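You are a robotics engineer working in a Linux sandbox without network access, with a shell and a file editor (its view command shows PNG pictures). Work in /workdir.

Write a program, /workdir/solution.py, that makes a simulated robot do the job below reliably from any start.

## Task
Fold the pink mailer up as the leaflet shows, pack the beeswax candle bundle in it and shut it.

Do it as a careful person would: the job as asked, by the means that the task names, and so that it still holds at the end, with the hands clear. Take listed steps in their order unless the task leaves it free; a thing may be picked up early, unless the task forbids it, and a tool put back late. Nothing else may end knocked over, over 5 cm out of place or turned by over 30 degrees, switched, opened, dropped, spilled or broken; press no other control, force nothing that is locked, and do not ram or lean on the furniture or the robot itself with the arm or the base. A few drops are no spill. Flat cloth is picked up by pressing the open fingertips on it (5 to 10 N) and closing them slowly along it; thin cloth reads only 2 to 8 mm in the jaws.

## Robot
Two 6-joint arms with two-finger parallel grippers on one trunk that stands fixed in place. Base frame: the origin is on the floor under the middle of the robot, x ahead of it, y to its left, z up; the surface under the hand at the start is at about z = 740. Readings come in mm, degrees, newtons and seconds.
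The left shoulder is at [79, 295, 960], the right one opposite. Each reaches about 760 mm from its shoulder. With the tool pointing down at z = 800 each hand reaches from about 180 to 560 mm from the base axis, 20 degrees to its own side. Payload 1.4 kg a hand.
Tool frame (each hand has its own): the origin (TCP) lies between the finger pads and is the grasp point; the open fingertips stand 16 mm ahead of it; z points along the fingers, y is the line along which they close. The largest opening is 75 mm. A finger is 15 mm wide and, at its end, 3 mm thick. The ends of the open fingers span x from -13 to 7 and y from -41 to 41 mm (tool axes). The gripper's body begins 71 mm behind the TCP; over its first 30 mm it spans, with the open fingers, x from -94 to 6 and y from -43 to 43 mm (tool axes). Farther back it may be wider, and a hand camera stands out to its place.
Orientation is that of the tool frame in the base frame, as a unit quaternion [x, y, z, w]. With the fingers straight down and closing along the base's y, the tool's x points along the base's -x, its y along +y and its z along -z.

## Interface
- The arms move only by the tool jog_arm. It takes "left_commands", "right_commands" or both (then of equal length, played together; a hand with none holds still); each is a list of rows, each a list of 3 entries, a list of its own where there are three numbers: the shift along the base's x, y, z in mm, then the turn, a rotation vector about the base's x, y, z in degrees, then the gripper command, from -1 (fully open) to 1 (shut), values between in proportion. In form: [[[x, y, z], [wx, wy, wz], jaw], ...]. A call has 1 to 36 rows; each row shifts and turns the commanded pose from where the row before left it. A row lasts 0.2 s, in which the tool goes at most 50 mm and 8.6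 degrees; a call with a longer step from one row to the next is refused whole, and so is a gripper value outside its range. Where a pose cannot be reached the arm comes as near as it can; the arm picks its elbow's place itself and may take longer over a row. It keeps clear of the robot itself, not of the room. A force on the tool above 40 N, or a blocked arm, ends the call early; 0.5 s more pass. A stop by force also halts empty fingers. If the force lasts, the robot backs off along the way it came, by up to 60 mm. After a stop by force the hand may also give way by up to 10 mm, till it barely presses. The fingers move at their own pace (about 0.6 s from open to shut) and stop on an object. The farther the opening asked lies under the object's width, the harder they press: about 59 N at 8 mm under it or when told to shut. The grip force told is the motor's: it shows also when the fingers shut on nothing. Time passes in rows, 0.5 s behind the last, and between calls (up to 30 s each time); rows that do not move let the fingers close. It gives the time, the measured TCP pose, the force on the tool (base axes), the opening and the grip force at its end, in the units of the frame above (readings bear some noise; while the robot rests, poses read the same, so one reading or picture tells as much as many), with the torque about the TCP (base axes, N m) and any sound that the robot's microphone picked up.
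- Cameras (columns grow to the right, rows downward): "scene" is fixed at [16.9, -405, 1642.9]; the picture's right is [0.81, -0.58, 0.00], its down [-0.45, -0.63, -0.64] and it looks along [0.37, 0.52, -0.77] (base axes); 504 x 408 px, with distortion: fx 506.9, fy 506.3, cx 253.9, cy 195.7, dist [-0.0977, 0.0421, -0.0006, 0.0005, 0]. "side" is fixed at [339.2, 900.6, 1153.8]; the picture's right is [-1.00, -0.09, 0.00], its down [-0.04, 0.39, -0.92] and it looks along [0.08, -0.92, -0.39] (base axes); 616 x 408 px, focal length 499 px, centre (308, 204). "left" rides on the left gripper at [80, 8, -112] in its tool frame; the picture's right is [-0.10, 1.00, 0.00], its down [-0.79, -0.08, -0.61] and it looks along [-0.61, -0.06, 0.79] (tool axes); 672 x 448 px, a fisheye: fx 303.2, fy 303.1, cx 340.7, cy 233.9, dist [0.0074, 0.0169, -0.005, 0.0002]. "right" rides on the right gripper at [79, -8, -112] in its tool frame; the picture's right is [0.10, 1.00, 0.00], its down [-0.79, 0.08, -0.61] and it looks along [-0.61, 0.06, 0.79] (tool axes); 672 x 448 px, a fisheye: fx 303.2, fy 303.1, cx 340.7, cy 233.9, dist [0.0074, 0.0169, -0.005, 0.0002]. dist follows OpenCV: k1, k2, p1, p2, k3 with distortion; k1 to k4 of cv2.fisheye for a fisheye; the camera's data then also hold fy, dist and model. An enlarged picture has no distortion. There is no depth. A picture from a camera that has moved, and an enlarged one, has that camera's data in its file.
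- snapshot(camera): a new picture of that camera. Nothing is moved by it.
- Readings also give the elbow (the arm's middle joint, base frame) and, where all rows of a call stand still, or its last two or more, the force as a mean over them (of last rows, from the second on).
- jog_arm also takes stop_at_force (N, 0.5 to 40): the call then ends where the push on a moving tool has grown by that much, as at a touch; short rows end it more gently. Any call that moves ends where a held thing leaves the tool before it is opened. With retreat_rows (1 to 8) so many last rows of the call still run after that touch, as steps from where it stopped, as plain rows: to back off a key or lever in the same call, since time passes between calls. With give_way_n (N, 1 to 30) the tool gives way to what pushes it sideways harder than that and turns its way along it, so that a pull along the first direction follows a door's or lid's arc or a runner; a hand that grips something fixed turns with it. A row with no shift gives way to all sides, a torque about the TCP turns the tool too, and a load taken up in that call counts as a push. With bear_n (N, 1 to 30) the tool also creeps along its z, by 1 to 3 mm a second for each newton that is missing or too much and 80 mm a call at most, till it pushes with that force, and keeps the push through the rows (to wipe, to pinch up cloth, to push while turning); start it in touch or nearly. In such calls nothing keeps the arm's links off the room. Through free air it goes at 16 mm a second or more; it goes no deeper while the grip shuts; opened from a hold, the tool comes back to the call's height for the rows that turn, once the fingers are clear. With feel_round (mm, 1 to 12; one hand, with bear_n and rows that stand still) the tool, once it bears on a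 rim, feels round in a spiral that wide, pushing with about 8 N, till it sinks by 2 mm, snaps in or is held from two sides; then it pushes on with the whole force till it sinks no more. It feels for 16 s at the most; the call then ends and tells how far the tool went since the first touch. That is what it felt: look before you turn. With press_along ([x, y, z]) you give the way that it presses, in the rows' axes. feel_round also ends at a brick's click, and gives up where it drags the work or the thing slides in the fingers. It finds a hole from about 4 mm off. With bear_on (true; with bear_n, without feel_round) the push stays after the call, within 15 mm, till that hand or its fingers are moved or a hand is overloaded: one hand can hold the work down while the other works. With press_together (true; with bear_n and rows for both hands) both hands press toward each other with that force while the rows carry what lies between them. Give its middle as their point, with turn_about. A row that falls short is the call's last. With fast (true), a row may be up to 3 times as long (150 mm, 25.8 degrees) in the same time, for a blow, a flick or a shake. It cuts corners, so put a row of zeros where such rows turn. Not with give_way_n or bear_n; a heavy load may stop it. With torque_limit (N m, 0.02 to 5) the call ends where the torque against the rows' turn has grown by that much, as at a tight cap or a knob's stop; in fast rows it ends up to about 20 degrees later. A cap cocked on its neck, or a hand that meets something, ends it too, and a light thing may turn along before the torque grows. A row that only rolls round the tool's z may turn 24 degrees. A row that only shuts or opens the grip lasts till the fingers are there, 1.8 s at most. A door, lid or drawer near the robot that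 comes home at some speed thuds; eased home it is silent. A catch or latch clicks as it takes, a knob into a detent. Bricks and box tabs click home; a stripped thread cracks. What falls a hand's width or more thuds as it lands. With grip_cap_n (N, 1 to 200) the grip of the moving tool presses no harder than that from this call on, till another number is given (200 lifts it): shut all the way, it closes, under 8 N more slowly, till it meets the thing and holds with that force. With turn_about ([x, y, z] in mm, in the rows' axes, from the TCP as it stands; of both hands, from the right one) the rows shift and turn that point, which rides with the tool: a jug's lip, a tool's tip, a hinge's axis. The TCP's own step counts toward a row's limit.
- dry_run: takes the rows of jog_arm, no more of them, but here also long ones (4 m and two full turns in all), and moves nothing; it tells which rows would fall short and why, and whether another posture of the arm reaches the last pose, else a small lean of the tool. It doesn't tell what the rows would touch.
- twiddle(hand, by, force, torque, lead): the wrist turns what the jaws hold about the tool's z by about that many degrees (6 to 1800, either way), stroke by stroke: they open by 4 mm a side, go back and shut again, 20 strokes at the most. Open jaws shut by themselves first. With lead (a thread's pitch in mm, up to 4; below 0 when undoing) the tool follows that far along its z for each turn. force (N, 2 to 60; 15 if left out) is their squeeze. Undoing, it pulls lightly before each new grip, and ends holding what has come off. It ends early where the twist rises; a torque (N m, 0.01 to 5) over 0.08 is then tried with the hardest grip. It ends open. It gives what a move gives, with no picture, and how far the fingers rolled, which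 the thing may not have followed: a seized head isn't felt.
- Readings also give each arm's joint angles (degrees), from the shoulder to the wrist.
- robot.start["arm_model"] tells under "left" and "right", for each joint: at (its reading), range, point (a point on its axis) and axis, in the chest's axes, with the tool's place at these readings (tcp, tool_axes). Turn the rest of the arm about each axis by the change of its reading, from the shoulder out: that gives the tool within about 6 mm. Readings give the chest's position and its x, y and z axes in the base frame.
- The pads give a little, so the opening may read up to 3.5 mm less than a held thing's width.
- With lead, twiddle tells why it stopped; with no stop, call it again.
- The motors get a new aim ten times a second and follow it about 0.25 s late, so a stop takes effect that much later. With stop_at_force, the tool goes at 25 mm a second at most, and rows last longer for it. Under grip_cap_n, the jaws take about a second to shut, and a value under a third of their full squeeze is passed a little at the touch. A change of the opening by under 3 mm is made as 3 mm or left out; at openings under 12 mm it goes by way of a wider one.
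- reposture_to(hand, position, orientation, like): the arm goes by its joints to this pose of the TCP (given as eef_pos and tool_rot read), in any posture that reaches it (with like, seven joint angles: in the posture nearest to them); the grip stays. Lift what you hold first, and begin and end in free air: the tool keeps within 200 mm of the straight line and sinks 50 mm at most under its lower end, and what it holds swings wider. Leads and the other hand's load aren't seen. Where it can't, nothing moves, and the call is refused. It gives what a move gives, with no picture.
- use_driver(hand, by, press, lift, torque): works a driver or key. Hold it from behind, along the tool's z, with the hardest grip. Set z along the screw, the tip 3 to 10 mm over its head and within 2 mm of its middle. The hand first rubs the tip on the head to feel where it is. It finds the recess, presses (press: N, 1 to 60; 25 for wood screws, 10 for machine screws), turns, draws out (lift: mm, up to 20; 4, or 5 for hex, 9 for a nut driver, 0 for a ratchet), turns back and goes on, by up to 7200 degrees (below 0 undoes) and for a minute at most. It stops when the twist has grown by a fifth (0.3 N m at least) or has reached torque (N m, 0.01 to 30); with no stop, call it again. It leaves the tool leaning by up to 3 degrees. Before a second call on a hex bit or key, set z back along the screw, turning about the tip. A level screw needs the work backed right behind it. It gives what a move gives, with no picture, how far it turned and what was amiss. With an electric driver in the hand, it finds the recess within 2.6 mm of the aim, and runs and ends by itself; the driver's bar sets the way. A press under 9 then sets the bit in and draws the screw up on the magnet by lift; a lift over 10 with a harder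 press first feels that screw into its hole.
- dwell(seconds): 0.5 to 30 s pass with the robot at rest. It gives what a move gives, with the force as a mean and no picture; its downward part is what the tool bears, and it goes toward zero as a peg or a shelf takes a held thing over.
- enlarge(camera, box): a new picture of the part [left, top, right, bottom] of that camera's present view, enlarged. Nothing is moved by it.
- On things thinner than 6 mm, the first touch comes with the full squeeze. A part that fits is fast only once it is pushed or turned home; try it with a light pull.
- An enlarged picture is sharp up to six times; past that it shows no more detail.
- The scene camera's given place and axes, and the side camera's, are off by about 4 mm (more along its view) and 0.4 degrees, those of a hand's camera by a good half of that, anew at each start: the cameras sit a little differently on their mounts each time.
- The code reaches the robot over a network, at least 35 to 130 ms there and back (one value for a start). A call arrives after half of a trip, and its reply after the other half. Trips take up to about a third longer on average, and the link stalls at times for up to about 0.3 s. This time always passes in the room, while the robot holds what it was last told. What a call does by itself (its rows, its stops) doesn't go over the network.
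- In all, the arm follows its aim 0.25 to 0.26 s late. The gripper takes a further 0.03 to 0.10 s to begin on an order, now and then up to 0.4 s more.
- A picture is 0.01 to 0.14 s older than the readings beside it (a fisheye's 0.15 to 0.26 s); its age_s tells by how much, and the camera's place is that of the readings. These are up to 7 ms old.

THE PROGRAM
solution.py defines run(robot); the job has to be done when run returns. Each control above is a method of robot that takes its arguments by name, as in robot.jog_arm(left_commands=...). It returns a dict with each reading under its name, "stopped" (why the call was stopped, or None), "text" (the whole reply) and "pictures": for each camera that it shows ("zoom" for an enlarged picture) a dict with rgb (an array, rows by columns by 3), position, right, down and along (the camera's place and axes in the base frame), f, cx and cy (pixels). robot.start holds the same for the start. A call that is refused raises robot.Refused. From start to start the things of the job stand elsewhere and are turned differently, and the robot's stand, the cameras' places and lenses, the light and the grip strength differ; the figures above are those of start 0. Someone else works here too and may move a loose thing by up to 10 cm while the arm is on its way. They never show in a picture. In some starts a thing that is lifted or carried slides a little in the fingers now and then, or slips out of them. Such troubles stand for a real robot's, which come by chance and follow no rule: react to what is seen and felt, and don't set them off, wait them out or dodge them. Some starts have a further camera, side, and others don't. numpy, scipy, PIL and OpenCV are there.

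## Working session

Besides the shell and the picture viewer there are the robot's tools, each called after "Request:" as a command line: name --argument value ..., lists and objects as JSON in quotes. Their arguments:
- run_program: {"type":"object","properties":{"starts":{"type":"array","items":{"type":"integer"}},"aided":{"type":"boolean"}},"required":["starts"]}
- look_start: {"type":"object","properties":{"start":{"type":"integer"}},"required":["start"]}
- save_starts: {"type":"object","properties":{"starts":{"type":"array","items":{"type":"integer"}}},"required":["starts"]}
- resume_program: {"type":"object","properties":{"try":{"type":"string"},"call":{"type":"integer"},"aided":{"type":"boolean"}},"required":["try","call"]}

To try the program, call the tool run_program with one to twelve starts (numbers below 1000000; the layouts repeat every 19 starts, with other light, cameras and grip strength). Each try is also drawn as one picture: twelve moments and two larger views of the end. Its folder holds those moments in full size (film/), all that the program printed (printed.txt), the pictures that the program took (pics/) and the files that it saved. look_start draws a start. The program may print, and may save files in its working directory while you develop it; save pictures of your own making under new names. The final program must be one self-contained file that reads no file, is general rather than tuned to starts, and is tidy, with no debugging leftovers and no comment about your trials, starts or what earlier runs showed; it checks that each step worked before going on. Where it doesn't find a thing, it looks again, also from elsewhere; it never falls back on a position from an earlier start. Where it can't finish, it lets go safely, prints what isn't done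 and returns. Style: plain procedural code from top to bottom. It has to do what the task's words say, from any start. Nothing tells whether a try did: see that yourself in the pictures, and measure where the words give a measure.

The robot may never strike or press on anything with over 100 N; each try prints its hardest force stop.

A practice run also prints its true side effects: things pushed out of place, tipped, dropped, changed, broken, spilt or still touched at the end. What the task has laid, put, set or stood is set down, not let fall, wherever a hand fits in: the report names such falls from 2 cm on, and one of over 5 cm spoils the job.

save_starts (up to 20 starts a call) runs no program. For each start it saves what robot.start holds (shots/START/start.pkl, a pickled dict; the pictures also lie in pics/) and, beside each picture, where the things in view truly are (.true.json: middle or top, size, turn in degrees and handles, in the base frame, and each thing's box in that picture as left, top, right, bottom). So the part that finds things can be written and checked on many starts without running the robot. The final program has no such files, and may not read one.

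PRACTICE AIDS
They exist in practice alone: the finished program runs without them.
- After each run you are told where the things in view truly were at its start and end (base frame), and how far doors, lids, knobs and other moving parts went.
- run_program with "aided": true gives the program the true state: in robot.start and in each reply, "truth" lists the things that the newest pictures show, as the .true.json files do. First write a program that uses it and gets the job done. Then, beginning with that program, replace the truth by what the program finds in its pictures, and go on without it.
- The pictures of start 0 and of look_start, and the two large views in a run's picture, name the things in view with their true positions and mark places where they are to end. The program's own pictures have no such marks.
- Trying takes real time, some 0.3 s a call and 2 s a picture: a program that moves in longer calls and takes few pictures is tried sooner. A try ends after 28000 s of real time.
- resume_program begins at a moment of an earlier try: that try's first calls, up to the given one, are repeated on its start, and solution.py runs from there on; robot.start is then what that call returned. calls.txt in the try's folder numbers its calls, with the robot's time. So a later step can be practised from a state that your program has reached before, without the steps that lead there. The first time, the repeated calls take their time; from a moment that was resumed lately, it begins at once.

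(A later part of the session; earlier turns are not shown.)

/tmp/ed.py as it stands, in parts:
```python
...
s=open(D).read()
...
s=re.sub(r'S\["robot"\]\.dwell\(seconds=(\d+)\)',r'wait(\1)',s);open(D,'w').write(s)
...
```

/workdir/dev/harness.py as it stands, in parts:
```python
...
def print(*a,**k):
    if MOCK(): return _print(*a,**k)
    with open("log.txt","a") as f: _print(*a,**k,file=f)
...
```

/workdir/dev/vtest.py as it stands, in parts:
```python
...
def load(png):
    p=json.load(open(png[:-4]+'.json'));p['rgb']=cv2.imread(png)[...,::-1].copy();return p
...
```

```bash
cd /workdir; ls runs/098_start51 | head -40; grep -n "dragged\|squeezed\|deep\|seated" runs/098_start51/log.txt | cut -c1-260 | head -60
```

```text
calls.txt
ck_bring_blank.pkl
ck_cal2.pkl
ck_calibrate.pkl
ck_clear_bundle.pkl
ck_close_mailer.pkl
ck_ears1.pkl
ck_find_mailer.pkl
ck_fold_ears.pkl
ck_fold_lid_flaps.pkl
ck_pack_bundle.pkl
ck_raise_back.pkl
ck_raise_front.pkl
ck_side1.pkl
ck_side2.pkl
ck_turn_mailer.pkl
film
film.png
log.txt
pics
printed.txt
see_001.pkl
see_002.pkl
see_003.pkl
see_004.pkl
see_005.pkl
see_006.pkl
see_007.pkl
see_008.pkl
see_009.pkl
see_010.pkl
see_011.pkl
see_012.pkl
see_013.pkl
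see_014.pkl
see_015.pkl
see_016.pkl
see_017.pkl
see_018.pkl
see_019.pkl
110:[646] deep: lfe=85 lbe=81 fr=87 ba=84/80 ro=88/34 rfe=89 rbe=89/82 rt=75/4 ri=84/5
112:[651] squeezed: ro=90/34 rt=70/4 ri=110/5
114:[652] dragged: ro=90/34 rt=69/4 ri=109/5
116:[653] dragged: ro=90/34 rt=69/4 ri=109/5
118:[654] dragged: ro=90/34 rt=69/4 ri=110/5
121:[662] seated: lfe=85 lbe=81 fr=87 ba=83 ro=90 rfe=90/76 rbe=90/77 rt=70/75 ri=109
129:[698] deep: lfe=85 lbe=81 fr=81/88 ba=83 ro=89 rfe=89/83 rbe=89/78 rt=72/78 ri=91/110
134:[710] squeezed: ro=90 rt=68/78 ri=112
136:[711] dragged: ro=90 rt=69/78 ri=109
138:[712] dragged: ro=90 rt=69/78 ri=110
140:[713] dragged: ro=90 rt=69/78 ri=110
143:[720] seated: lfe=85 lbe=81 fr=82 ba=83 ro=90 rfe=90/80 rbe=90/77 rt=70/56 ri=109/65
151:[753] deep: lfe=85 lbe=81 fr=82 ba=83 ro=88 rfe=89/81 rbe=89/78 rt=70/56 ri=92/65
153:[758] squeezed: ro=90 rt=68/56 ri=112/65
155:[759] dragged: ro=91 rt=68/56 ri=109/65
157:[760] dragged: ro=90 rt=69/56 ri=109/65
159:[761] dragged: ro=90 rt=69/56 ri=109/65
162:[768] seated: lfe=85 lbe=81 fr=82 ba=83 ro=90 rfe=90/79 rbe=90/78 rt=70/75 ri=108
170:[800] deep: lfe=85 lbe=81 fr=81 ba=83 ro=89 rfe=89/80 rbe=89/78 rt=69/78 ri=92/110
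172:[805] squeezed: ro=90 rt=68/78 ri=112
174:[806] dragged: ro=90 rt=69/78 ri=109
176:[808] dragged: ro=90 rt=70/78 ri=109
178:[809] dragged: ro=90 rt=69/78 ri=110
181:[816] seated: lfe=85 lbe=81 fr=82 ba=82 ro=90 rfe=90/79 rbe=90/78 rt=70/56 ri=109/65
189:[848] deep: lfe=85/88 lbe=81 fr=81 ba=83 ro=89 rfe=89/79 rbe=89/78 rt=71/55 ri=92/65
193:[858] squeezed: ro=90 rt=69/55 ri=111/65
195:[859] dragged: ro=90 rt=72/55 ri=108/65
197:[860] dragged: ro=90 rt=73/55 ri=107/65
199:[861] dragged: ro=90 rt=73/55 ri=107/65
202:[868] seated: lfe=85/88 lbe=81 fr=83 ba=83 ro=90 rfe=89/79 rbe=89/78 rt=74 ri=105
226:[961] deep: lo=89/33 lt=81/3 lfe=89/85 li=85/4 lbe=89/82 fr=88 ba=88 ro=90 rfe=89 rbe=89 rt=84 ri=96
228:[965] squeezed: lo=90/33 lt=68/3 li=112/4 ro=90 rt=84 ri=96
230:[967] dragged: lo=90/33 lt=69/3 li=109/4 ro=90 rt=84 ri=96
232:[968] dragged: lo=90/33 lt=69/3 li=109/4 ro=90 rt=84 ri=96
234:[969] dragged: lo=90/33 lt=69/3 li=110/4 ro=90 rt=84 ri=96
237:[976] seated: lo=90 lt=69/75 lfe=90/76 li=109/106 lbe=90/76 fr=88 ba=88 ro=90 rfe=89 rbe=89 rt=84 ri=96
245:[1007] deep: lo=88 lt=77 lfe=89/84 li=83/109 lbe=89/77 fr=88 ba=88 ro=90 rfe=89 rbe=89 rt=83 ri=96
248:[1014] squeezed: lo=90 lt=71/79 li=109 ro=89 rt=83 ri=96
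251:[1015] dragged: lo=90 lt=81 li=100/109 ro=90 rt=83 ri=96
253:[1016] dragged: lo=90 lt=81 li=100/109 ro=90 rt=83 ri=96
256:[1020] dragged: lo=90 lt=81 li=100/109 ro=90 rt=83 ri=96
259:[1027] seated: lo=90 lt=81/76 lfe=90/78 li=98/107 lbe=90/78 fr=89 ba=89 ro=90 rfe=90 rbe=90 rt=83 ri=96
```

```bash
cd /workdir; cat dev/s1.py dev/harness.py; sed -n 100,128p runs/098_start51/log.txt | cut -c1-260; sed -n 1,110p src/a_model.py
```

```text
def ears1():
    for wall in ("back", "front"):
        fold_to(named(-1, wall + " ear"), 72, fold_ear, -1, wall);square_up(-1, wall, 76)
def side1(): lock_side(1)
def side2(): lock_side(-1)
def cal2(): calibrate()
def run(robot): stages(robot,find_mailer,calibrate,clear_bundle,bring_blank,cal2,raise_front,raise_back,turn_mailer,ears1,fold_ears,side1,side2,fold_lid_flaps,pack_bundle,close_mailer)
# ======== dev harness
import pickle,base64
np.set_printoptions(precision=1,suppress=True,linewidth=200)
TRUE={'front wall':'front','back wall':'back','lid':'lid','tuck flap':'tuck'}
for _s in('left','right'):
    for _a,_b in(('front ear','front ear'),('back ear','back ear'),('lid wing','wing'),('outer wall','outer'),('wall top','top'),('inner wall','inner')): TRUE[_s+' '+_a]=_s+' '+_b
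def MOCK(): return getattr(S['robot'],'mock',0) is True
def note_truth(r):
    T=S.setdefault('true',{})
    for t in r.get('truth') or []:
        n=t['name']
        if n=='pink mailer': T['box']=(*t['centre'],t['yaw'],t.get('tilt'))
        elif n=='beeswax candle bundle': T['bundle']=(*t['centre'],t['yaw'])
        elif 'now' in t: T[TRUE[n[12:]]]=t['now'];S.setdefault('seen',{})[TRUE[n[12:]]]=r.get('clock',S['reading']['clock']+.01)
class Counted:
    def __init__(s,r,n): s.r=r;s.n=n
    def __getattr__(s,k):
        f=getattr(s.r,k)
        if not callable(f) or k=='Refused': return f
        def g(**a):
            s.n+=1;r=f(**a);note_truth(r)
            if r.get('clock',0)>2100 and not MOCK(): raise TimeoutError
            if k in('jog_arm','dwell'):
                ex=[l for l in r['text'].split('\n') if l and not any(l.startswith(k) for k in('clock','left_','right_','chest','left joints allow','right joints allow','stops so far'))]
                if ex: print('  !!',r['clock'],ex,*([r[h+'_ft_force'] for h in ARM] if r['stopped'] else []))
            return r
        return g
def short(k): return 'lid' if k=='lid' else ''.join(w[0] for w in k.split())+('' if ' ' in k else k[1])
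def show(tag='',shot=None,only=None):
    if MOCK(): return
    if shot: S['robot'].snapshot(camera=shot)
    T=S.get('true',{});now=max(S.get('seen',{0:0}).values())
    o=' '.join(f"{short(k)}={v:.0f}{'' if S['seen'][k]==now else '?'}"+(f'/{angle(k):.0f}' if abs(v-angle(k))>3 else '') for k,v in T.items() if k in PANELS and max(abs(v),abs(angle(k)))>2.5 and (any(x in k for x in only) if only else abs(v-90)>7 or abs(v-angle(k))>3 or 'wing' in k or k in('lid','tuck')))
    if 'box' in T and not only: o+=f" | box {to_box(np.array(T['box'][:3])).round()} {wrap(T['box'][3]-value('place')[2]):.0f}"+(f" tilt {T['box'][4]}" if T['box'][4] else '')
    print(f"[{S['reading']['clock']:.0f}] {tag}: {o}".replace('. ',' ').replace('.]',']'))
def err(h):
    if MOCK(): return ''
    m=measured(h);a=aimed(h);A=box_frame()[0]
    return f"e{(m[0]-a['tip'])@A} r{turn_of(m[1]@a['tool'].T)@A} F{np.round(np.array(S['reading'][h+'_ft_force'])@A)} w{opening(h):.1f} g{S['reading'][h+'_finger_force']:.0f}".replace('. ',' ').replace('.]',']').replace('  ',' ')
def ignore(*k): S['ignore']=k
def tru(k): return S.get('true',{}).get(k,0)
_see=see
CHEAT=False
SAB=()
SAB1=(3,12)
def SABOTAGE(): return S.get('sab') and not MOCK()
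SIDE=("front","back","outer","top","inner")
_print=print
def print(*a,**k):
    if MOCK(): return _print(*a,**k)
    with open("log.txt","a") as f: _print(*a,**k,file=f)
def see(pic,*a,**k):
    pickle.dump((ARM,BELIEF,{k:v for k,v in pic.items() if k not in('pink','tint','clear')},S.get('true'),a),open(f"see_{S.get('nsee',0)+1:03d}.pkl",'wb'))
    if CHEAT:
        for k in PANELS:
            if k in S.get('true',{}):
                i=BELIEF['slot'][k];value(k)[:]=S['true'][k];BELIEF['cov'][i,:]=0;BELIEF['cov'][:,i]=0;BELIEF['cov'][i,i]=1
    S['fits']=[];ok=_see(pic,*a,**k);S['nsee']=S.get('nsee',0)+1
    if not ok: print('SEE FAILED',S['nsee'],pic['name'],S['fits'])
    elif not MOCK():
        T=S['true'];now=max(S['seen'].values());bad=[f'{short(k)} {T[k]:.0f}/{angle(k):.0f}({doubt(k)[0]:.0f})' for k in FOLDS if k in T and S['seen'][k]==now and abs(T[k]-angle(k))>(10 if k[-3:] in('ear','top','ner') else 6)]
        e=to_box(np.array(T['box'][:3]))[:2].round()
        if S['votes'][2] or np.linalg.norm(e)>12: bad+=[f"level {S['votes'][2]} {e} {S['fits']}"]
        if bad: print('  see',S['nsee'],pic['name'][0],*bad)
    return ok
def photo(name,point=None,size=70,cam='side'):
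    if MOCK(): return
    c=S['cams'][cam]
    x,y=project(c,camera_of(dict(c,name=cam)),from_box(point if point is not None else (0,0,60)));Hh,Ww=c['shape']
    x=min(max(x,size),Ww-size);y=min(max(y,size),Hh-size)
    im=S['robot'].enlarge(camera=cam,box=[int(x-size),int(y-size),int(x+size),int(y+size)])['pictures']['zoom']['rgb']
    cv2.imwrite(f'ph_{name}.png',(255*(im[...,::-1]/255.)**.7).astype('u1'))
def load_belief(B,T):
    if 'locked' in B: return BELIEF.update(B)
    start_belief();new=np.concatenate([np.arange(999)[BELIEF['slot'][k]] for k in B['slot']]);BELIEF['mean'][new]=B['mean'];BELIEF['cov'][np.ix_(new,new)]=B['cov']
    for s in('left','right'):
        if T.get(s+' top',0)>81 and T.get(s+' outer',0)>87 and 88<T.get(s+' inner',0)<99: locked(1 if s=='right' else -1)
def stages(robot,*steps):
    ck=pickle.loads(base64.b64decode(RESUME)) if RESUME else None
    robot=Counted(robot,ck[0] if ck else 0);names=[f.__name__ for f in steps]
    if ck:
        ARM.update(ck[2]);load_belief(ck[3],ck[4]['true']);S.update(ck[4]);S['robot']=robot
        for h in ARM: ARM[h].setdefault('strain',np.zeros(6));ARM[h].setdefault('checks',0)
        S.setdefault('hold',None);S.setdefault('clicks',0);S.setdefault('inside',False);S.setdefault('shut',False)
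        if MOCK(): robot.r.P={h:ARM[h]['command'] for h in ARM};robot.r.r=dict(S['reading'],truth=[])
        steps=steps[names.index(ck[1])+1:]
    else:
        S.update(robot=robot,reading=robot.start,hold=None,inside=False,shut=False);note_truth(robot.start);S['sab']=layout() in SAB;S['sab1']=layout() in SAB1;start_belief();start_arms()
        S['cams']={k:dict({a:b for a,b in v.items() if a!='rgb'},shape=v['rgb'].shape[:2]) for k,v in robot.start['pictures'].items()}
    for f in steps:
        S['stage']=f.__name__;S['ignore']=()
        try: f() if MOCK() else stage(f)
        except (Trouble,TimeoutError) as e:
            if MOCK(): raise
            print('TROUBLE',e);_print(S['stage'],'TROUBLE',str(e)[:80]);show('end');return
        show('end')
        if not MOCK():
            st={k:({a:b for a,b in v.items() if a!='pictures'} if k=='reading' else v) for k,v in S.items() if k!='robot'}
            pickle.dump((robot.n,f.__name__,ARM,BELIEF,st),open(f'ck_{f.__name__}.pkl','wb'));print(f'== {f.__name__} call {robot.n}')

EDGE={14:303,13:250,16:250}
def layout():
    L=[(445,175),(233,217),(309,56),(312,102),(276,292),(352,92),(323,268),(303,-69),(385,165),(312,97),(328,188),(322,77),(264,147),(398,123),(479,18),(269,149),(386,48),(321,130),(388,251)]
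    return int(np.argmin(np.linalg.norm(np.array(L)-S['true']['box'][:2],axis=1)))

[627] 65: ro=75/34 rt=83/4 ri=20/5
e[-4 -0.1 -0.1] r[0 0.7 0.3] F[-4 2 4] w51.8 g2
[629] 50: ro=63/34 rt=88/4 ri=18/5
e[-2.4 0  3.8] r[0.3 0.6 0 ] F[-3 -1 8] w51.8 g2
[630] 38: ro=60/34 rt=90/4 ri=18/5
e[-8.6 1  6.9] r[0.4 2.3 1 ] F[-2 -5 9] w52.1 g4
[632] 27: ro=54/34 rt=94/4 ri=16/5
e[-10.5  0.8 10.1] r[-0.3 3.7 1.2] F[-2 -5 13] w52.1 g5
[640] up: lfe=85 lbe=81 fr=87 ba=83 ro=90/34 rfe=90 rbe=98/82 rt=85/4 ri=13/5
e[ 3.7 1.3 -1 ] r[ 0.3 -0.8 -0.2] F[ 2 -0 1] w33.0 g1
[646] deep: lfe=85 lbe=81 fr=87 ba=84/80 ro=88/34 rfe=89 rbe=89/82 rt=75/4 ri=84/5
e[-0.2 -3.3 -1.4] r[-0.8 0.5 0.1] F[ 7 -3 6] w28.4 g2
[651] squeezed: ro=90/34 rt=70/4 ri=110/5
e[ 1 -0.5 -0.5] r[-0.5 -0.4 0.1] F[-3 2 -1] w8.6 g33 e[0.7 3.4 3.4] r[-0.2 0.2 0.8] F[-4 -3 19] w0.0 g41
[652] dragged: ro=90/34 rt=69/4 ri=109/5
e[ 3  0.3 -2.4] r[ 0.1 -0.8 0.1] F[-1 -2 5] w13.2 g4
[653] dragged: ro=90/34 rt=69/4 ri=109/5
e[ 3 -0.3 -3 ] r[-0.1 -1  0.1] F[-1 -2 9] w13.5 g4
[654] dragged: ro=90/34 rt=69/4 ri=110/5
e[ 3.6 -0.5 -3.3] r[-0.2 -1.2 0 ] F[-0 -1 14] w13.5 g4
  see 63 r rfe 90/76(1) rbe 90/77(1)
[662] seated: lfe=85 lbe=81 fr=87 ba=83 ro=90 rfe=90/76 rbe=90/77 rt=70/75 ri=109
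[672] 6: ro=90/87 rt=69/75 ri=109/106
e[ 1.2 -1.7 0.8] r[-0.6 0.2 -0.2] F[ 2 -3 13] w0.0 g36
[673] 15: ro=90/87 rt=69/75 ri=109/106
e[ 2.7 -1.8 0.3] r[-0.7 -0.1 -0.3] F[ 2 -3 21] w0.0 g37
  see 64 r rbe 90/78(1)
[694] top: lfe=85 lbe=81 fr=87 ba=83 ro=88 rfe=89/83 rbe=89/78 rt=78 ri=80/110
e[ 4.3 -2.7 -9.1] r[-0.7 -1.4 -0.1] F[-1 -1 15] w15.2 g48
import re

import cv2
import numpy as np
from scipy.spatial.transform import Rotation

TABLE = 740.0
CARD = 2.6
PRESS = 22.0
JOINTS = [0, 1, 3, 4, 5, 6]
STIFFNESS = np.array([80, 80, 80, 11.5, 10, 10])
PLAY = [0.1, 0.12, 0.15, 0.3, 0.3, 0.3]
TIP = np.array([0, 0, 16.0])
UP = np.array([0, 0, 1.0])
DOWN = np.diag([-1.0, 1, -1])
HAND_CORNERS = np.array([(x, y * k, z) for k in (-1, 1) for x, y, z in (
    (0, 38, 0), (-94, 50, -65), (6, 50, -65), (-94, 43, -100), (104, 22, -120), (104, 22, -155), (-73, 29, -150),
    (-73, 29, -215), (-15, 29, -215))])

S = {}
ARM = {}
BELIEF = {}


class Trouble(Exception):
    """A step that could not be done."""


# ---------------------------------------------------------------- rotations

def cross(a, b):
    return np.array([a[1] * b[2] - a[2] * b[1], a[2] * b[0] - a[0] * b[2], a[0] * b[1] - a[1] * b[0]])


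def about(axis, radians):
    x, y, z = axis
    k = np.array([[0, -z, y], [z, 0, -x], [-y, x, 0]])
    return np.eye(3) + np.sin(radians) * k + (1 - np.cos(radians)) * k @ k


def yawed(degrees):
    return about(UP, np.radians(degrees))


def turned(vector):
    return Rotation.from_rotvec(np.radians(vector)).as_matrix()


def turn_of(matrix):
    return np.degrees(Rotation.from_matrix(matrix).as_rotvec())


def angle_about(axis, a, b):
    return np.arctan2(axis @ cross(a, b), a @ b - (a @ axis) * (b @ axis))


def wrap(degrees):
    return (degrees + 180) % 360 - 180


def cos(degrees):
    return np.cos(np.radians(degrees))


def sin(degrees):
    return np.sin(np.radians(degrees))


# ---------------------------------------------------------------- the mailer

def both_halves(half):
    return half + [(-u, v) for u, v in half[::-1]]


def rim_of(outline):
    """Points along an outline, about 5 mm apart, and the way along it at each."""
    points, ways = [], []
    for a, b in zip(outline, np.roll(outline, -1, 0)):
        length = np.linalg.norm(b - a)
        count = int(length / 5.5)
        points += [a + (b - a) * (k + 0.5) / count for k in range(count)]
        ways += [(b - a) / length] * count
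    return np.c_[points, np.full(len(points), CARD / 2)], np.c_[ways, np.zeros(len(ways))]


def covers(panel, points):
    """Which of these points of the flat blank lie on a panel."""
    u, v = np.clip((points[:, :2] + 275) * 2 + 0.5, 0, 1099).astype(int).T
    return panel["filled"][v, u] > 0


def build_panels():
    """Each panel's parent, crease (a point and the way out from it) and outline in the flat blank."""
    ear = [(92.4, 57.4), (139.3, 57.4), (143.2, 61.4), (143.2, 87.3), (118.3, 101.6), (92.4, 103.6)]
    inner = [(153.7, 51.7), (203.7, 48.7), (203.7, 41), (206.7, 37), (206.7, 20), (203.7, 17)]
    wing = [(84.6, 108.7), (91.5, 109.7), (97.5, 113), (105.5, 119.5), (113.5, 129.6), (120.5, 141),
            (127.2, 153), (127.2, 189.7), (84.6, 204.3)]
    table = {
        "base": (None, (0, 0), (0, 1), both_halves([(95.7, -54), (95.7, 54)])),
        "front": ("base", (0, -54), (0, -1),
                  both_halves([(4, -95.2), (9.5, -100), (11, -105.4), (93.6, -105.4), (93.6, -54)])),
        "back": ("base", (0, 54), (0, 1), both_halves([(93.6, 54), (93.6, 104.9)])),
        "lid": ("back", (0, 104.9), (0, 1), both_halves([(85.7, 104.9), (85.7, 209.7)])),
        "tuck": ("lid", (0, 209.7), (0, 1),
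                 both_halves([(80.4, 209.7), (80.4, 234), (78.6, 242.5), (74, 249.7), (66.8, 254.3), (58.4, 256)]))}
    for side, k in (("left", -1), ("right", 1)):
        for name, parent, crease, outline in (
                ("front ear", "front", 92.4, [(u, -v) for u, v in ear]),
                ("back ear", "back", 92.4, ear),
                ("wing", "lid", 84.6, wing),
```

```bash
cd /workdir; python3 - <<'P'
import pickle,glob
for d in sorted(glob.glob('runs/098_*')):
    out=[]
    for f in sorted(glob.glob(d+'/see_*.pkl')):
        T=pickle.load(open(f,'rb'))[3]
        for s in('right','left'):
            k=(s[0],T.get(s+' outer'),T.get(s+' top'),T.get(s+' inner'))
            if k[3] and k[3]>90 and k[2]<83 and k not in out: out.append(k)
    print(d[-7:],out)
P
```

```text
start20 [('r', 89.6, 76.4, 102.6), ('l', 89.5, 82.1, 97.0)]
start21 [('r', 89.5, 81.4, 97.7), ('l', 89.5, 82.5, 96.6)]
start22 [('r', 89.5, 80.5, 98.6), ('l', 89.5, 80.3, 98.8)]
start25 [('r', 89.6, 75.7, 103.2), ('l', 89.5, 82.3, 96.9)]
start26 [('r', 89.8, 69.5, 109.1), ('r', 89.8, 69.6, 108.7), ('r', 89.7, 69.7, 108.4), ('r', 89.7, 69.8, 108.0), ('r', 89.5, 76.5, 102.4), ('l', 89.5, 82.4, 96.7)]
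start27 [('r', 89.5, 80.3, 98.8), ('l', 89.7, 69.7, 108.0), ('l', 89.7, 69.8, 107.7), ('l', 89.5, 82.3, 96.8)]
start31 [('r', 89.6, 76.2, 102.8), ('l', 89.5, 81.6, 97.5)]
start38 [('l', 89.5, 82.0, 97.1)]
start43 [('r', 89.5, 78.2, 100.9), ('l', 89.5, 80.3, 98.7)]
start49 [('l', 89.5, 80.5, 98.6)]
start51 [('r', 89.8, 69.6, 108.8), ('r', 89.7, 69.7, 108.4), ('r', 89.7, 69.7, 108.5), ('r', 89.7, 69.6, 108.5), ('r', 89.7, 69.7, 108.2), ('r', 89.8, 69.5, 108.9), ('r', 89.6, 74.2, 104.7), ('l', 89.8, 69.4, 109.2), ('l', 89.8, 69.5, 108.9), ('l', 89.5, 80.7, 98.4)]
start53 [('r', 89.5, 77.7, 101.3), ('l', 89.5, 80.3, 98.8)]
```

```bash
cd /workdir; grep -h -A1 "lift:" runs/097_start36/log.txt runs/098_start26/log.txt runs/098_start49/log.txt | cut -c1-200 | head -50; grep -h "hold e\|end:" runs/097_start36/log.txt | cut -c1-220 | sed -n 8,24p; cat runs/099_start104/printed.txt; cat runs/099_start113/printed.txt
```

```text
[543] lift: rt=15?/-0 ri=14?/0
  see 55 r rw 2/10(2)
--
[565] lift: ro=71/1 rt=16/0 ri=8/2
  see 57 r rw 1/9(2)
--
[678] lift: ro=89 rt=86 ri=94
[699] lift: ro=89 rt=86 ri=94
[721] lift: lt=14?/0 li=13?/2 ro=89 rt=86 ri=94
[743] lift: ro=89 rt=86 ri=94
[766] lift: lt=14?/-0 li=12?/2 ro=89 rt=86 ri=94
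[788] lift: lt=16?/-1 li=12?/2 ro=89 rt=86 ri=94
[810] lift: lt=16?/-0 li=12?/2 ro=89 rt=86 ri=94
[831] lift: lo=71/0 lt=14/0 li=8/2 ro=89 rt=86 ri=94
[848] over: lo=90/34 fr=89 lfe=90/87 ba=89 lt=66/3 lbe=90/83 li=12/3 ro=89 rfe=89 rbe=89 rt=86 ri=94
--
[606] lift: rt=14?/-0 ri=13?/-0
[627] lift: ro=70/0 rt=16/1 ri=8/2
[643] over: ba=81 lbe=83 rfe=90 fr=87 rbe=90/83 lfe=88 ro=90/34 rt=62/3 ri=18/3
--
[841] lift: ro=90 rt=85 ri=96
[862] lift: ro=90 rt=84 ri=95
[883] lift: ro=90 rt=84 ri=95
[904] lift: lt=14?/1 li=14?/1 ro=90 rt=84 ri=95
[925] lift: lo=67/-1 lt=26/3 li=8/2 ro=90 rt=84 ri=95
[941] over: ba=89 lbe=90/83 lo=90/30 lt=72/7 rfe=89 fr=88 li=12/8 rbe=90 lfe=90/87 ro=90 rt=84 ri=95
--
[521] lift: ri=8/0 rt=23/-0 ro=69/-0
[538] over: lbe=82 ba=81 lfe=85 fr=87 rfe=90 ri=14/6 rt=66/6 ro=90/33 rbe=90/84
--
[632] lift: ri=94 rt=85 ro=89
[654] lift: lt=14?/1 li=13?/2 ri=94 rt=85 ro=89
[675] lift: lo=69/-1 lt=22/2 li=9/2 ri=94 rt=85 ro=89
[692] over: lo=90/32 lbe=90/83 lt=70/6 ba=89 lfe=90/85 fr=88 rfe=89 li=12/5 ri=94 rt=85 ro=89 rbe=89
hold e[-0 -4.3 -4.3] r[-1  0.3 -0.9] F[-3 -5 13] w0.0 g38
[328] end: lfe=-12 ba=82 lid=8 rfe=-12 tu=-6/-22 | box [-7 -2  2] 1
[348] end: lfe=-12 ba=79 lid=7 rfe=-12 tu=-6/-22 | box [-0 -9  1] -0
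hold e[3.5 0.3 0.8] r[-0.2 -0.8 -0.5] F[ 4 -3 18] w0.0 g38
[406] end: fr=81 ba=75 lbe=83 lid=7 rfe=-12 tu=-6?/-10 | box [ 2 -8  1] -1
hold e[-3.6 2.4 4.2] r[-0.1 0.3 1 ] F[-8 -5 24] w0.0 g42
[504] end: fr=80 ba=82 lbe=83 lid=6 rbe=82 tu=-10? rw=2 | box [ 1 -8  1] 0
[643] end: lbe=82 lid=6 tu=-10? rw=1 | box [ 1 -8  1] 0
hold e[ 3.1 -0.1 2.3] r[-0.3 -0.4 -1.1] F[ 7 -5 20] w0.0 g40
[957] end: lid=6? tu=-10? | box [  3 -10   1] -0
hold e[ 4.6 -3.1 0.6] r[-0.6 -0.7 -0.2] F[ 5 -4 17] w0.0 g40
hold e[-4.2 -0.2 3.8] r[-0.6 0.5 0.3] F[-6 -4 20] w0.0 g42
hold e[-3.2 0.8 3.8] r[-0.1 0.4 0.6] F[-6 -5 21] w0.0 g41
[1114] end: lid=-21 lw=88 tu=51 rw=88 | box [  2 -10   1] -0
[1158] end: lid=-21/-17 lw=88 tu=51 rw=88 | box [ 1 -7  1] -0
[1249] end: ba=91?/87 lid=91/-18 lw=89 tu=88?/49 rw=89 | box [ 7 -8  1] 3
fetching the blank: a move ended early: stopped in row 4 (left hand): the force on the tool passed its limit at 40 N (the readings are from after the stop); the commanded pose is now the measured one
fetching the blank: a move ended early: stopped in row 4 (left hand): the force on the tool passed its limit at 40 N (the readings are from after the stop); the commanded pose is now the measured one
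fetching the blank: a move ended early: stopped in row 4 (left hand): the force on the tool passed its limit at 40 N (the readings are from after the stop); the commanded pose is now the measured one
fetching the blank did not work
locking the right wall: a move ended early: stopped in row 10 (right hand): the force on the tool passed its limit at 40 N (the readings are from after the stop); the commanded pose is now the measured one
locking the right wall: something is in the way of the right hand
locking the right wall: something is in the way of the right hand
locking the right wall did not work
locking the right wall: something is in the way of the right hand
locking the right wall: something is in the way of the right hand
locking the right wall: something is in the way of the right hand
locking the right wall did not work
locking the right wall: something is in the way of the right hand
locking the right wall: a move ended early: stopped in row 5 (right hand): the force on the tool passed its limit at 40 N (the readings are from after the stop); the commanded pose is now the measured one
locking the right wall: something is in the way of the right hand
Gave up: locking the right wall did not work. Not done: locking the right wall; locking the left wall; folding the lid's wings and tuck; packing the bundle; shutting the lid.
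locking the left wall: folding the left outer did not work
The mailer is folded, packed and shut.
```

```bash
cd /workdir; grep -h "!!" runs/09[78]_*/log.txt | grep -v "heard: click" | cut -c1-250 | sed 's/^ *!! [0-9.]* //' | cut -c1-90 | sed 's/[0-9]\+/N/g' | sort | uniq -c | sort -rn | head -20; for f in runs/09[78]_*/log.txt; do grep -B2 -H "!!.*force" $f | grep -v "left the tool" | cut -c1-240 | sed 's/runs.//;s/.log.txt//' ; done | head -90
```

```text
     89 ['stopped in row N (right hand): the held thing left the tool; the commanded pose is now t
     53 ['stopped in row N (left hand): the held thing left the tool; the commanded pose is now th
     11 ['stopped in row N (right hand): the held thing left the tool; the commanded pose is now 
     11 ['stopped in row N (left hand): the held thing left the tool; the commanded pose is now t
      6 ['stopped in row N (left hand): the force on the tool passed its limit at N N (the readin
      5 ["right hand out of reach, approached as far as the arm can: row N (row N: the arm would
      4 ["right hand out of reach, approached as far as the arm can: row N (row N: the arm would m
      2 ['the right forearm leant on something, up to N N']
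      2 ['stopped in row N (right hand): the force on the tool passed its limit at N N (the readi
      1 z N.N   !! N.N ['stopped in row N (left hand): the arm was blocked (hand on something out
      1 wN.N,gN NgN NgN NgN NgN NgN NgN NgN NgN NgN NgN NgN NgN NgN NgN N
      1 wN.N,gN NgN NgN NgN NgN NgN NgN NgN NgN NgN NgN NgN NgN NgN NgN 
      1 wN.N,gN NgN NgN NgN NgN NgN NgN NgN NgN   !! N.N ['stopped in row N (left 
      1 wN.N,gN NgN NgN NgN NgN NgN NgN NgN NgN   !! N.N ['stopped in row N (lef
      1 wN.N,gN NgN NgN NgN NgN NgN NgN NgN   !! N.N ['stopped in row N (left ha
      1 wN.N,gN NgN NgN NgN NgN NgN NgN   !! N.N ['stopped in row N (left hand): the
      1 ['left hand out of reach, approached as far as the arm can: row N (row N: joint N at its e
097_start24-[268] pinched: fr=3 rbe=14 | box [14  5  1] 0
097_start24-  see 31 l level 0 [15.  5.] [(0, 130, 4)]
097_start24:w15.2,g10 5g10 8g10 12g14 15g13 19g11 23g10   !! 287.6 ['stopped in row 1 (left hand): the force on the tool passed its limit at 40 N (the readings are from after the stop); the commanded pose is now the measured on
097_start29-w17.0,g12 13g11 17g9 22g13 26g11 31g14 34g11 39g11 43g9 47g9 48g7 45g8 48g15 51g15 54g14 57g14 a58 e[ 2  1.2 -3.1] r[ 0.3 -0.4 -0 ] F[ 8 -3 18] w45.1 g14
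097_start29-[127] pinched: rbe=29 | box [ 2 -6  2] 0
097_start29:  !! 134.5 ['stopped in row 6 (left hand): the force on the tool passed its limit at 40 N (the readings are from after the stop); the commanded pose is now the measured one'] [-1.8, 0.7, 0.8] [-0.2, 0.0, -0.6]
097_start30-[93] pinched: fr=12 | box [-1  6  2] 0
097_start30-w16.5,g13 13g12 17g10 22g14 25g12 29g10 33g10 37g9 40g8 40g7 42g13 44g10 46g10 49g10 52g9 55g10 58g10 a58 e[-4.1 0.9 -6.6] r[ 1  0.8 -0.7] F[-3 -8 16] w45.8 g10
097_start30:  !! 124.4 ['stopped in row 2 (left hand): the force on the tool passed its limit at 40 N (the readings are from after the stop); the commanded pose is now the measured one'] [2.7, -1.8, -1.8] [0.3, -0.1, 0.1]
097_start32-w16.7,g10 29g13 34g6 52g0 a65 e[-9.4 4.2 -3.1] r[ 0.9 1.5 -0.2] F[ 5 2 18] w31.1 g0
097_start32-[138] pinched: rbe=33 | box [-2 -2  2] 0
097_start32:  !! 144.7 ['stopped in row 7 (left hand): the force on the tool passed its limit at 40 N (the readings are from after the stop); the commanded pose is now the measured one'] [1.4, -1.7, 2.1] [0.2, -0.5, -0.5]
097_start34-packing the bundle: a finger came down on the bundle
097_start34-[4150] trouble: lid=-18 tu=51? rw=88? lw=89? rt=84/88 | box [2 1 1] -1
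097_start34:  !! 4150.6 ['stopped in row 2 (right hand): the force on the tool passed its limit at 40 N (the readings are from after the stop); the commanded pose is now the measured one'] [0.4, -1.0, -0.3] [-0.6, -0.6, 4.2]
098_start20-[339] end: rw=14? lfe=-11 rfe=-11 | box [2 1 2] -0
098_start20-== raise_front call 204
098_start20:w16.4,g15 3g15 8g14 12g12 16g10 21g13 23g11 28g8 32g9   !! 366.2 ['stopped in row 1 (left hand): the force on the tool passed its limit at 40 N (the readings are from after the stop); the commanded pose is now the m
098_start27-w14.3,g11 2g11 6g9 10g17 13g15 17g14 22g12 26g13 29g10 33g10 12g0 a12 e[-0.6 6.4 -4.2] r[ 0.9 -0.4 -0.8] F[-2 -6 18] w38.6 g0
098_start27-[90] pinched: fr=12 | box [1 0 2] 0
098_start27:  !! 99.3 ['stopped in row 1 (left hand): the force on the tool passed its limit at 40 N (the readings are from after the stop); the commanded pose is now the measured one'] [-1.8, -0.2, 6.1] [-0.8, 0.7, -0.5]
--
098_start27-w13.5,g10 14g10 18g16 22g14 26g12 30g9 34g13 38g10 42g10 40g11 39g14 42g14 45g13 a45 e[-3 -1.3 -3 ] r[-0  0.7 -0.9] F[ -2 -10 19] w46.5 g13
098_start27-[151] pinched: fr=21 | box [1 0 2] 0
098_start27:w13.5,g16 22g16 26g13 31g10 35g14 38g11 43g11 46g10   !! 168.9 ['stopped in row 1 (left hand): the force on the tool passed its limit at 40 N (the readings are from after the stop); the commanded pose is now the mea
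098_start31-w17.1,g13 11g13 15g12 19g10 23g12 26g11 30g9 34g9 32g5 31g12 34g10 37g11 40g10 42g14 45g14 48g14 51g14 a51 e[ 0  8.4 -6.7] r[ 2.4 -0.2 0.2] F[ 0 -2 21] w46.8 g14
098_start31-[260] pinched: fr=24 rw=14? | box [7 2 2] 0
098_start31:w13.7,g12 28g10 32g11 36g8 40g8 42g11 44g10 47g14 49g14   !! 278.2 ['stopped in row 1 (left hand): the force on the tool passed its limit at 40 N (the readings are from after the stop); the commanded pose is now the
--
098_start31-[688] deep: ri=78/7 rt=82/8 lbe=84 ro=89/26 rbe=90/83 ba=83/76 rfe=89 lfe=84 fr=88
098_start31-e[-1.7 -5 -1.8] r[-1.3 0.9 0.4] F[ 6 -2 6] w26.8 g2
098_start31:  !! 688.7 ['stopped in row 2 (left hand): the force on the tool passed its limit at 40 N (the readings are from after the stop); the commanded pose is now the measured one'] [-0.6, 0.3, 0.7] [0.3, 0.0, 0.4]
098_start49:  !! 726.3 ['stopped in row 2 (right hand): the force on the tool passed its limit at 40 N (the readings are from after the stop); the commanded pose is now the measured one'] [-0.5, 0.2, -0.2] [-0.5, -0.4, 0.3]
098_start51:  !! 707.7 ['stopped in row 2 (left hand): the force on the tool passed its limit at 40 N (the readings are from after the stop); the commanded pose is now the measured one'] [0.0, -0.3, 0.4] [-1.0, 0.5, 0.9]
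```

```bash
cd /workdir; for f in runs/09[78]_*/log.txt; do grep -B1 -A1 -H "leant on\|out of reach\|was blocked" $f | cut -c1-330 | sed 's/runs.//;s/.log.txt//' ; done | head -60; cat dev/sumlog.py | head -40
```

```text
097_start24-e[-11.2 14.7 11.3] r[3.2 2.1 0.2] F[-2 5 9] w47.1 g5 [-13.7  -2.3   0. ]
097_start24:  !! 1387.7 ["right hand out of reach, approached as far as the arm can: row 1 (row 1: the arm would meet the robot's body; short by 4.0 mm and 2.0 degrees)"]
097_start24:shutting the lid: a move ended early: out of reach
097_start24-[1388] trouble: lt=95/86 ba=92/88 li=85/94 lid=31/13 lw=64/80 rw=87 tu=111/58 | box [-2  9  1] 3
--
097_start24-  see 101 r lw 72/78(2) level 0 [-0. 13.] [(0, 286, 19), (0, 237, 27), (0, 289, 18), (0, 289, 18), (0, 290, 17), (0, 290, 17), (0, 289, 19)]
097_start24:  !! 1428.1 ["right hand out of reach, approached as far as the arm can: row 18 (row 18: the arm would meet the robot's body; short by 10.0 mm and 6.0 degrees)"]
097_start24:shifting the mailer: a move ended early: out of reach
097_start24-[1428] trouble: lt=95/86 ba=91/88 li=85/94 lid=19/23 lw=72/78 rw=87 tu=69 | box [-0 13  2] -0
--
097_start24-e[-12.4 13.1  9.5] r[2.4 2.4 0.4] F[-2 5 7] w46.9 g5 [-17.4  -4.1   0. ]
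097_start24:  !! 1842.6 ["right hand out of reach, approached as far as the arm can: row 1 (row 1: the arm would meet the robot's body; short by 3.0 mm and 2.0 degrees)"]
097_start24:shutting the lid: a move ended early: out of reach
097_start24-[1843] trouble: lt=95/86 ba=92/88 li=84/94 lid=31/11 lw=63/74 rw=87 tu=119/58 | box [-1 13  1] 4
--
097_start24-  see 127 r li 84/94(1) level 0 [ 3. 15.] [(0, 283, 25)]
097_start24:  !! 1894.3 ["right hand out of reach, approached as far as the arm can: row 20 (row 20: the arm would meet the robot's body; short by 25.0 mm and 1.0 degrees)"]
097_start24:shifting the mailer: a move ended early: out of reach
097_start24-[1894] trouble: lt=95/86 ba=91/88 li=84/94 lid=18/22 lw=72 rw=87 tu=71 | box [ 3 15  2] 0
--
097_start24-e[-12.7 14.4 10.9] r[3.3 2.3 0.4] F[-2 6 6] w46.9 g5 [-15.6  -3.5   0. ]
097_start24:  !! 3029.2 ["right hand out of reach, approached as far as the arm can: row 1 (row 1: the arm would meet the robot's body; short by 3.0 mm and 2.0 degrees)"]
097_start24:shutting the lid: a move ended early: out of reach
097_start24-[3029] trouble: lt=95/86 li=84/94 lid=31/11 lw=63/72 rw=86 tu=110/58 | box [-4  8  1] 4
--
097_start24-  see 184 r li 84/94(1) level 0 [ 2. 15.] [(0, 290, 17)]
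097_start24:  !! 3079.3 ["right hand out of reach, approached as far as the arm can: row 19 (row 19: the arm would meet the robot's body; short by 4.0 mm and 3.0 degrees)"]
097_start24:shifting the mailer: a move ended early: out of reach
097_start24-[3079] trouble: lt=95/86 li=84/94 lid=18/21 lw=72 rw=86 tu=71 | box [ 2 15  2] 0
--
097_start24-  see 198 r li 84/94(1) level 2 [ 1. 10.] [(0, 16, 81), (0, 24, 72), (0, 12, 108), (0, 18, 80), (0, 38, 102), (0, 16, 111), (1, 14, 78), (1, 22, 93), (1, 14, 96), (1, 23, 106), (1, 37, 104), (1, 16, 112), (2, 97, 50), (2, 89, 51), (2, 90, 51), (2, 89, 51), (2, 95, 91), (2, 93, 9)]
097_start24:  !! 3344.7 ["right hand out of reach, approached as far as the arm can: row 19 (row 19: the arm would meet the robot's body; short by 20.0 mm and 0.0 degrees)"]
097_start24:shifting the mailer: a move ended early: out of reach
097_start24-[3345] trouble: lt=95/86 li=84/94 lid=10 lw=72 rw=86 tu=61 | box [ 1 10  1] 0
--
097_start24-e[-12.6 14.5 11.5] r[3 2.5 0.2] F[-2 6 7] w46.6 g4 [-19.3  -4.5   0. ]
097_start24:  !! 4029.4 ["right hand out of reach, approached as far as the arm can: row 1 (row 1: the arm would meet the robot's body; short by 4.0 mm and 2.0 degrees)"]
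097_start24:shutting the lid: a move ended early: out of reach
097_start24-[4029] trouble: lt=95/86 li=84/94 lid=31/10 lw=63/73 rw=86 tu=118/58 | box [-3 17  1] 4
--
097_start24-  see 236 r li 84/94(1) level 0 [ 3. 16.] [(0, 286, 22), (0, 294, 19), (0, 238, 13), (0, 212, 35), (0, 287, 22), (0, 287, 22), (0, 288, 22)]
097_start24:  !! 4067.0 ["right hand out of reach, approached as far as the arm can: row 20 (row 20: the arm would meet the robot's body; short by 31.0 mm and 2.0 degrees)"]
097_start24:shifting the mailer: a move ended early: out of reach
097_start24-[4067] trouble: lt=95/86 li=84/94 lid=18/21 lw=72 rw=86 tu=72 | box [ 3 16  2] -0
097_start32-e[-1.3 2.1 1.7] r[ 0.7 -0.1 0.4] F[-2 -3 3] w0.0 g41
097_start32:  !! 527.3 ['the right forearm leant on something, up to 4 N']
097_start32-[527] squared: ba=89/71 lbe=82 lw=5/1 lid=6 rbe=6/13
097_start33-z 4.7 4.1 4.3 e[ 2 17.5 2.3] r[ 3.3 0.5 -0 ] F[ 1 3 12] w0.0 g40
097_start33:z 3.3   !! 85.1 ['stopped in row 5 (left hand): the arm was blocked (hand on something outside); the commanded pose is now the measured one'] [-0.6, 1.1, 3.0] [0.1, -0.5, -0.2]
097_start33:fetching the blank: a move ended early: stopped in row 5 (left hand): the arm was blocked (hand on something outside); the commanded pose is now the measured one
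097_start33-[85] trouble:  | box [ -0 -24   1] 0
098_start53-[147] trouble: fr=18/23 | box [10  7  2] -1
098_start53:  !! 163.5 ['left hand out of reach, approached as far as the arm can: row 4 (row 4: joint 4 at its end (1 is at the shoulder); short by 8.0 mm and 0.0 degrees)']
098_start53:letting go: a move ended early: out of reach
098_start53-w15.7,g14 21g13 25g11 29g15 33g10 37g10 41g9 44g9 44g7 45g13 48g12 51g16 54g16 56g16 60g14 a60 e[-3.7 3.1 -6.7] r[ 1.3 1 -1 ] F[-3 -8 17] w44.4 g13
--
098_start53-e[-0.6 3.6 3.5] r[ 0.9 -0.6 0.5] F[-1 -3 3] w0.0 g44
098_start53:  !! 499.7 ['the right forearm leant on something, up to 5 N']
098_start53-[500] squared: ba=91/71 lid=4 lbe=83 lw=7/1
import sys,re,glob
for d in sorted(glob.glob(sys.argv[1]),key=lambda s:int(s.split('start')[1])):
    out=[];t='0'
    for l in open(d+'/log.txt'):
        m=re.match(r'\[(\d+)\]',l)
        if m: t=m[1]
        if l.startswith('=='): out.append(f'|{l.split()[1]}@{t}')
        elif re.match(r'w-?\d',l): 
            m=re.search(r' a(-?\d+) ',l);out.append(f"P{m[1] if m else 'x'}")
        elif '!!' in l:
            if 'passed its limit' in l: out.append('STOP'+('L' if '(left' in l else 'R')+t)
            elif 'leant' in l: out.append('LEAN'+t)
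            elif 'heard' in l: out.append('<'+re.search(r'heard: ([^\']*)',l)[1].replace(', ',',')+'>')
            elif 'left the tool' in l: out.append('~')
            else: out.append('!!'+l[12:60].strip())
        elif l.startswith('TROUBLE') or 'SEE FAILED' in l: out.append(l.strip()[:60])
        elif re.match(r'[a-z ]+: (a move|the |some|a fin)',l) and 'passed its' not in l: out.append('{'+l.strip()[:70]+'}')
    import itertools
    out=[k+(f'x{n}' if n>1 else '') for k,n in ((k,len(list(g))) for k,g in itertools.groupby([re.sub(r'SEE FAILED (\d+) (.).*',r'SF\1\2',o) for o in out if o!='~']))]
    print(d.split('_')[-1],' '.join(out).replace('|find_mailer','|f').replace('|calibrate','|c').replace('|clear_bundle','|cb'))
```

```bash
cd /workdir; ls shots | head -30 | tr '\n' ' '; python3 - <<'P'
import json,glob
for s in range(19):
    fs=glob.glob(f'shots/{s}/pics/*scene.true.json')
    if not fs: continue
    T=json.load(open(fs[0]))
    T=T if isinstance(T,list) else T.get('things',T)
    print(s,[(t['name'][:14],[round(x) for x in t.get('centre',t.get('top',[0]))],round(t.get('yaw',0)),[round(x) for x in t.get('size',[])]) for t in T if 'now' not in t and 'mailer' not in t['name'] and 'bundle' not in t['name']])
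P
grep -h "leant" runs/09[5678]_*/log.txt | wc -l; grep -l "leant" runs/09[5678]_*/log.txt; grep -B8 "leant" runs/098_start53/log.txt | cut -c1-200
```

```text
0 1 10 11 12 13 14 15 16 17 18 2 3 4 5 6 7 8 9 0 []
1 []
2 []
3 []
4 []
5 []
6 []
7 []
8 []
9 []
10 []
11 []
12 []
13 []
14 []
15 []
16 []
17 []
18 []
55
runs/095_start0/log.txt
runs/095_start1/log.txt
runs/095_start13/log.txt
runs/095_start14/log.txt
runs/095_start15/log.txt
runs/095_start17/log.txt
runs/095_start2/log.txt
runs/095_start4/log.txt
runs/095_start7/log.txt
runs/095_start9/log.txt
runs/096_start1/log.txt
runs/096_start11/log.txt
runs/096_start12/log.txt
runs/096_start18/log.txt
runs/096_start2/log.txt
runs/096_start3/log.txt
runs/096_start5/log.txt
runs/096_start6/log.txt
runs/096_start7/log.txt
runs/096_start8/log.txt
runs/097_start19/log.txt
runs/097_start23/log.txt
runs/097_start24/log.txt
runs/097_start28/log.txt
runs/097_start29/log.txt
runs/097_start30/log.txt
runs/097_start32/log.txt
runs/097_start33/log.txt
runs/097_start34/log.txt
runs/097_start35/log.txt
runs/097_start36/log.txt
runs/097_start37/log.txt
runs/098_start20/log.txt
runs/098_start21/log.txt
runs/098_start22/log.txt
runs/098_start25/log.txt
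runs/098_start26/log.txt
runs/098_start27/log.txt
runs/098_start31/log.txt
runs/098_start38/log.txt
runs/098_start43/log.txt
runs/098_start49/log.txt
runs/098_start51/log.txt
runs/098_start53/log.txt
[476] left back ear: ba=82/78 lbe=35/-1
e[-1.9 -6.9 -1.4] r[-1.6 -0.1 -0.1] F[-2 3 -2] w0.0 g43
[477] left back ear: ba=82/78 lbe=71/-1
e[ 0.4 -6.7 -2.2] r[-1.9 -0.5 -0.7] F[-1 3 -4] w0.0 g43
[479] left back ear: ba=79 lbe=106/-1
e[0.2 0.4 1.6] r[ 0.3 -0.4 0 ] F[-3 -1 2] w0.0 g44
[480] left back ear: ba=74/78 lbe=143/-1
e[-0.6 3.6 3.5] r[ 0.9 -0.6 0.5] F[-1 -3 3] w0.0 g44
  !! 499.7 ['the right forearm leant on something, up to 5 N']
--
e[-2.1 -8.7 -2.2] r[-1.7 0.1 1.1] F[ 3 4 -2] w0.0 g40 [ 0.1  0.1  0.8 -0.4 -0.6 -0. ]
[935] right wing: lid=2 rw=120/2
e[0.5 2 2 ] r[ 1.2 0.1 -0.2] F[ 4 -5 1] w0.0 g40 [ 0.1  0.4  0.1  0.5 -0.1  0. ]
[939] right wing: lid=-0/4 rw=148/2
e[ 3.3 -2.1 -3.1] r[-1 -0.6 -0.5] F[ 4 -5 2] w0.0 g40 [ 0.6  0.3  0.2 -0.2 -1.3 -0.1]
hold e[-0.6 0.7 2.3] r[-0.1 0  0.5] F[-2 -2 19] w0.0 g44
[977] gripped: lid=3 rw=88 lw=88 tu=2/-8
e[-2.5 -1.5 -2.2] r[0.1 0.1 0.4] F[-1 -2 -0] w2.1 g57
[982] leant: lid=-4/5 rw=87 lw=88 tu=58/-8
```

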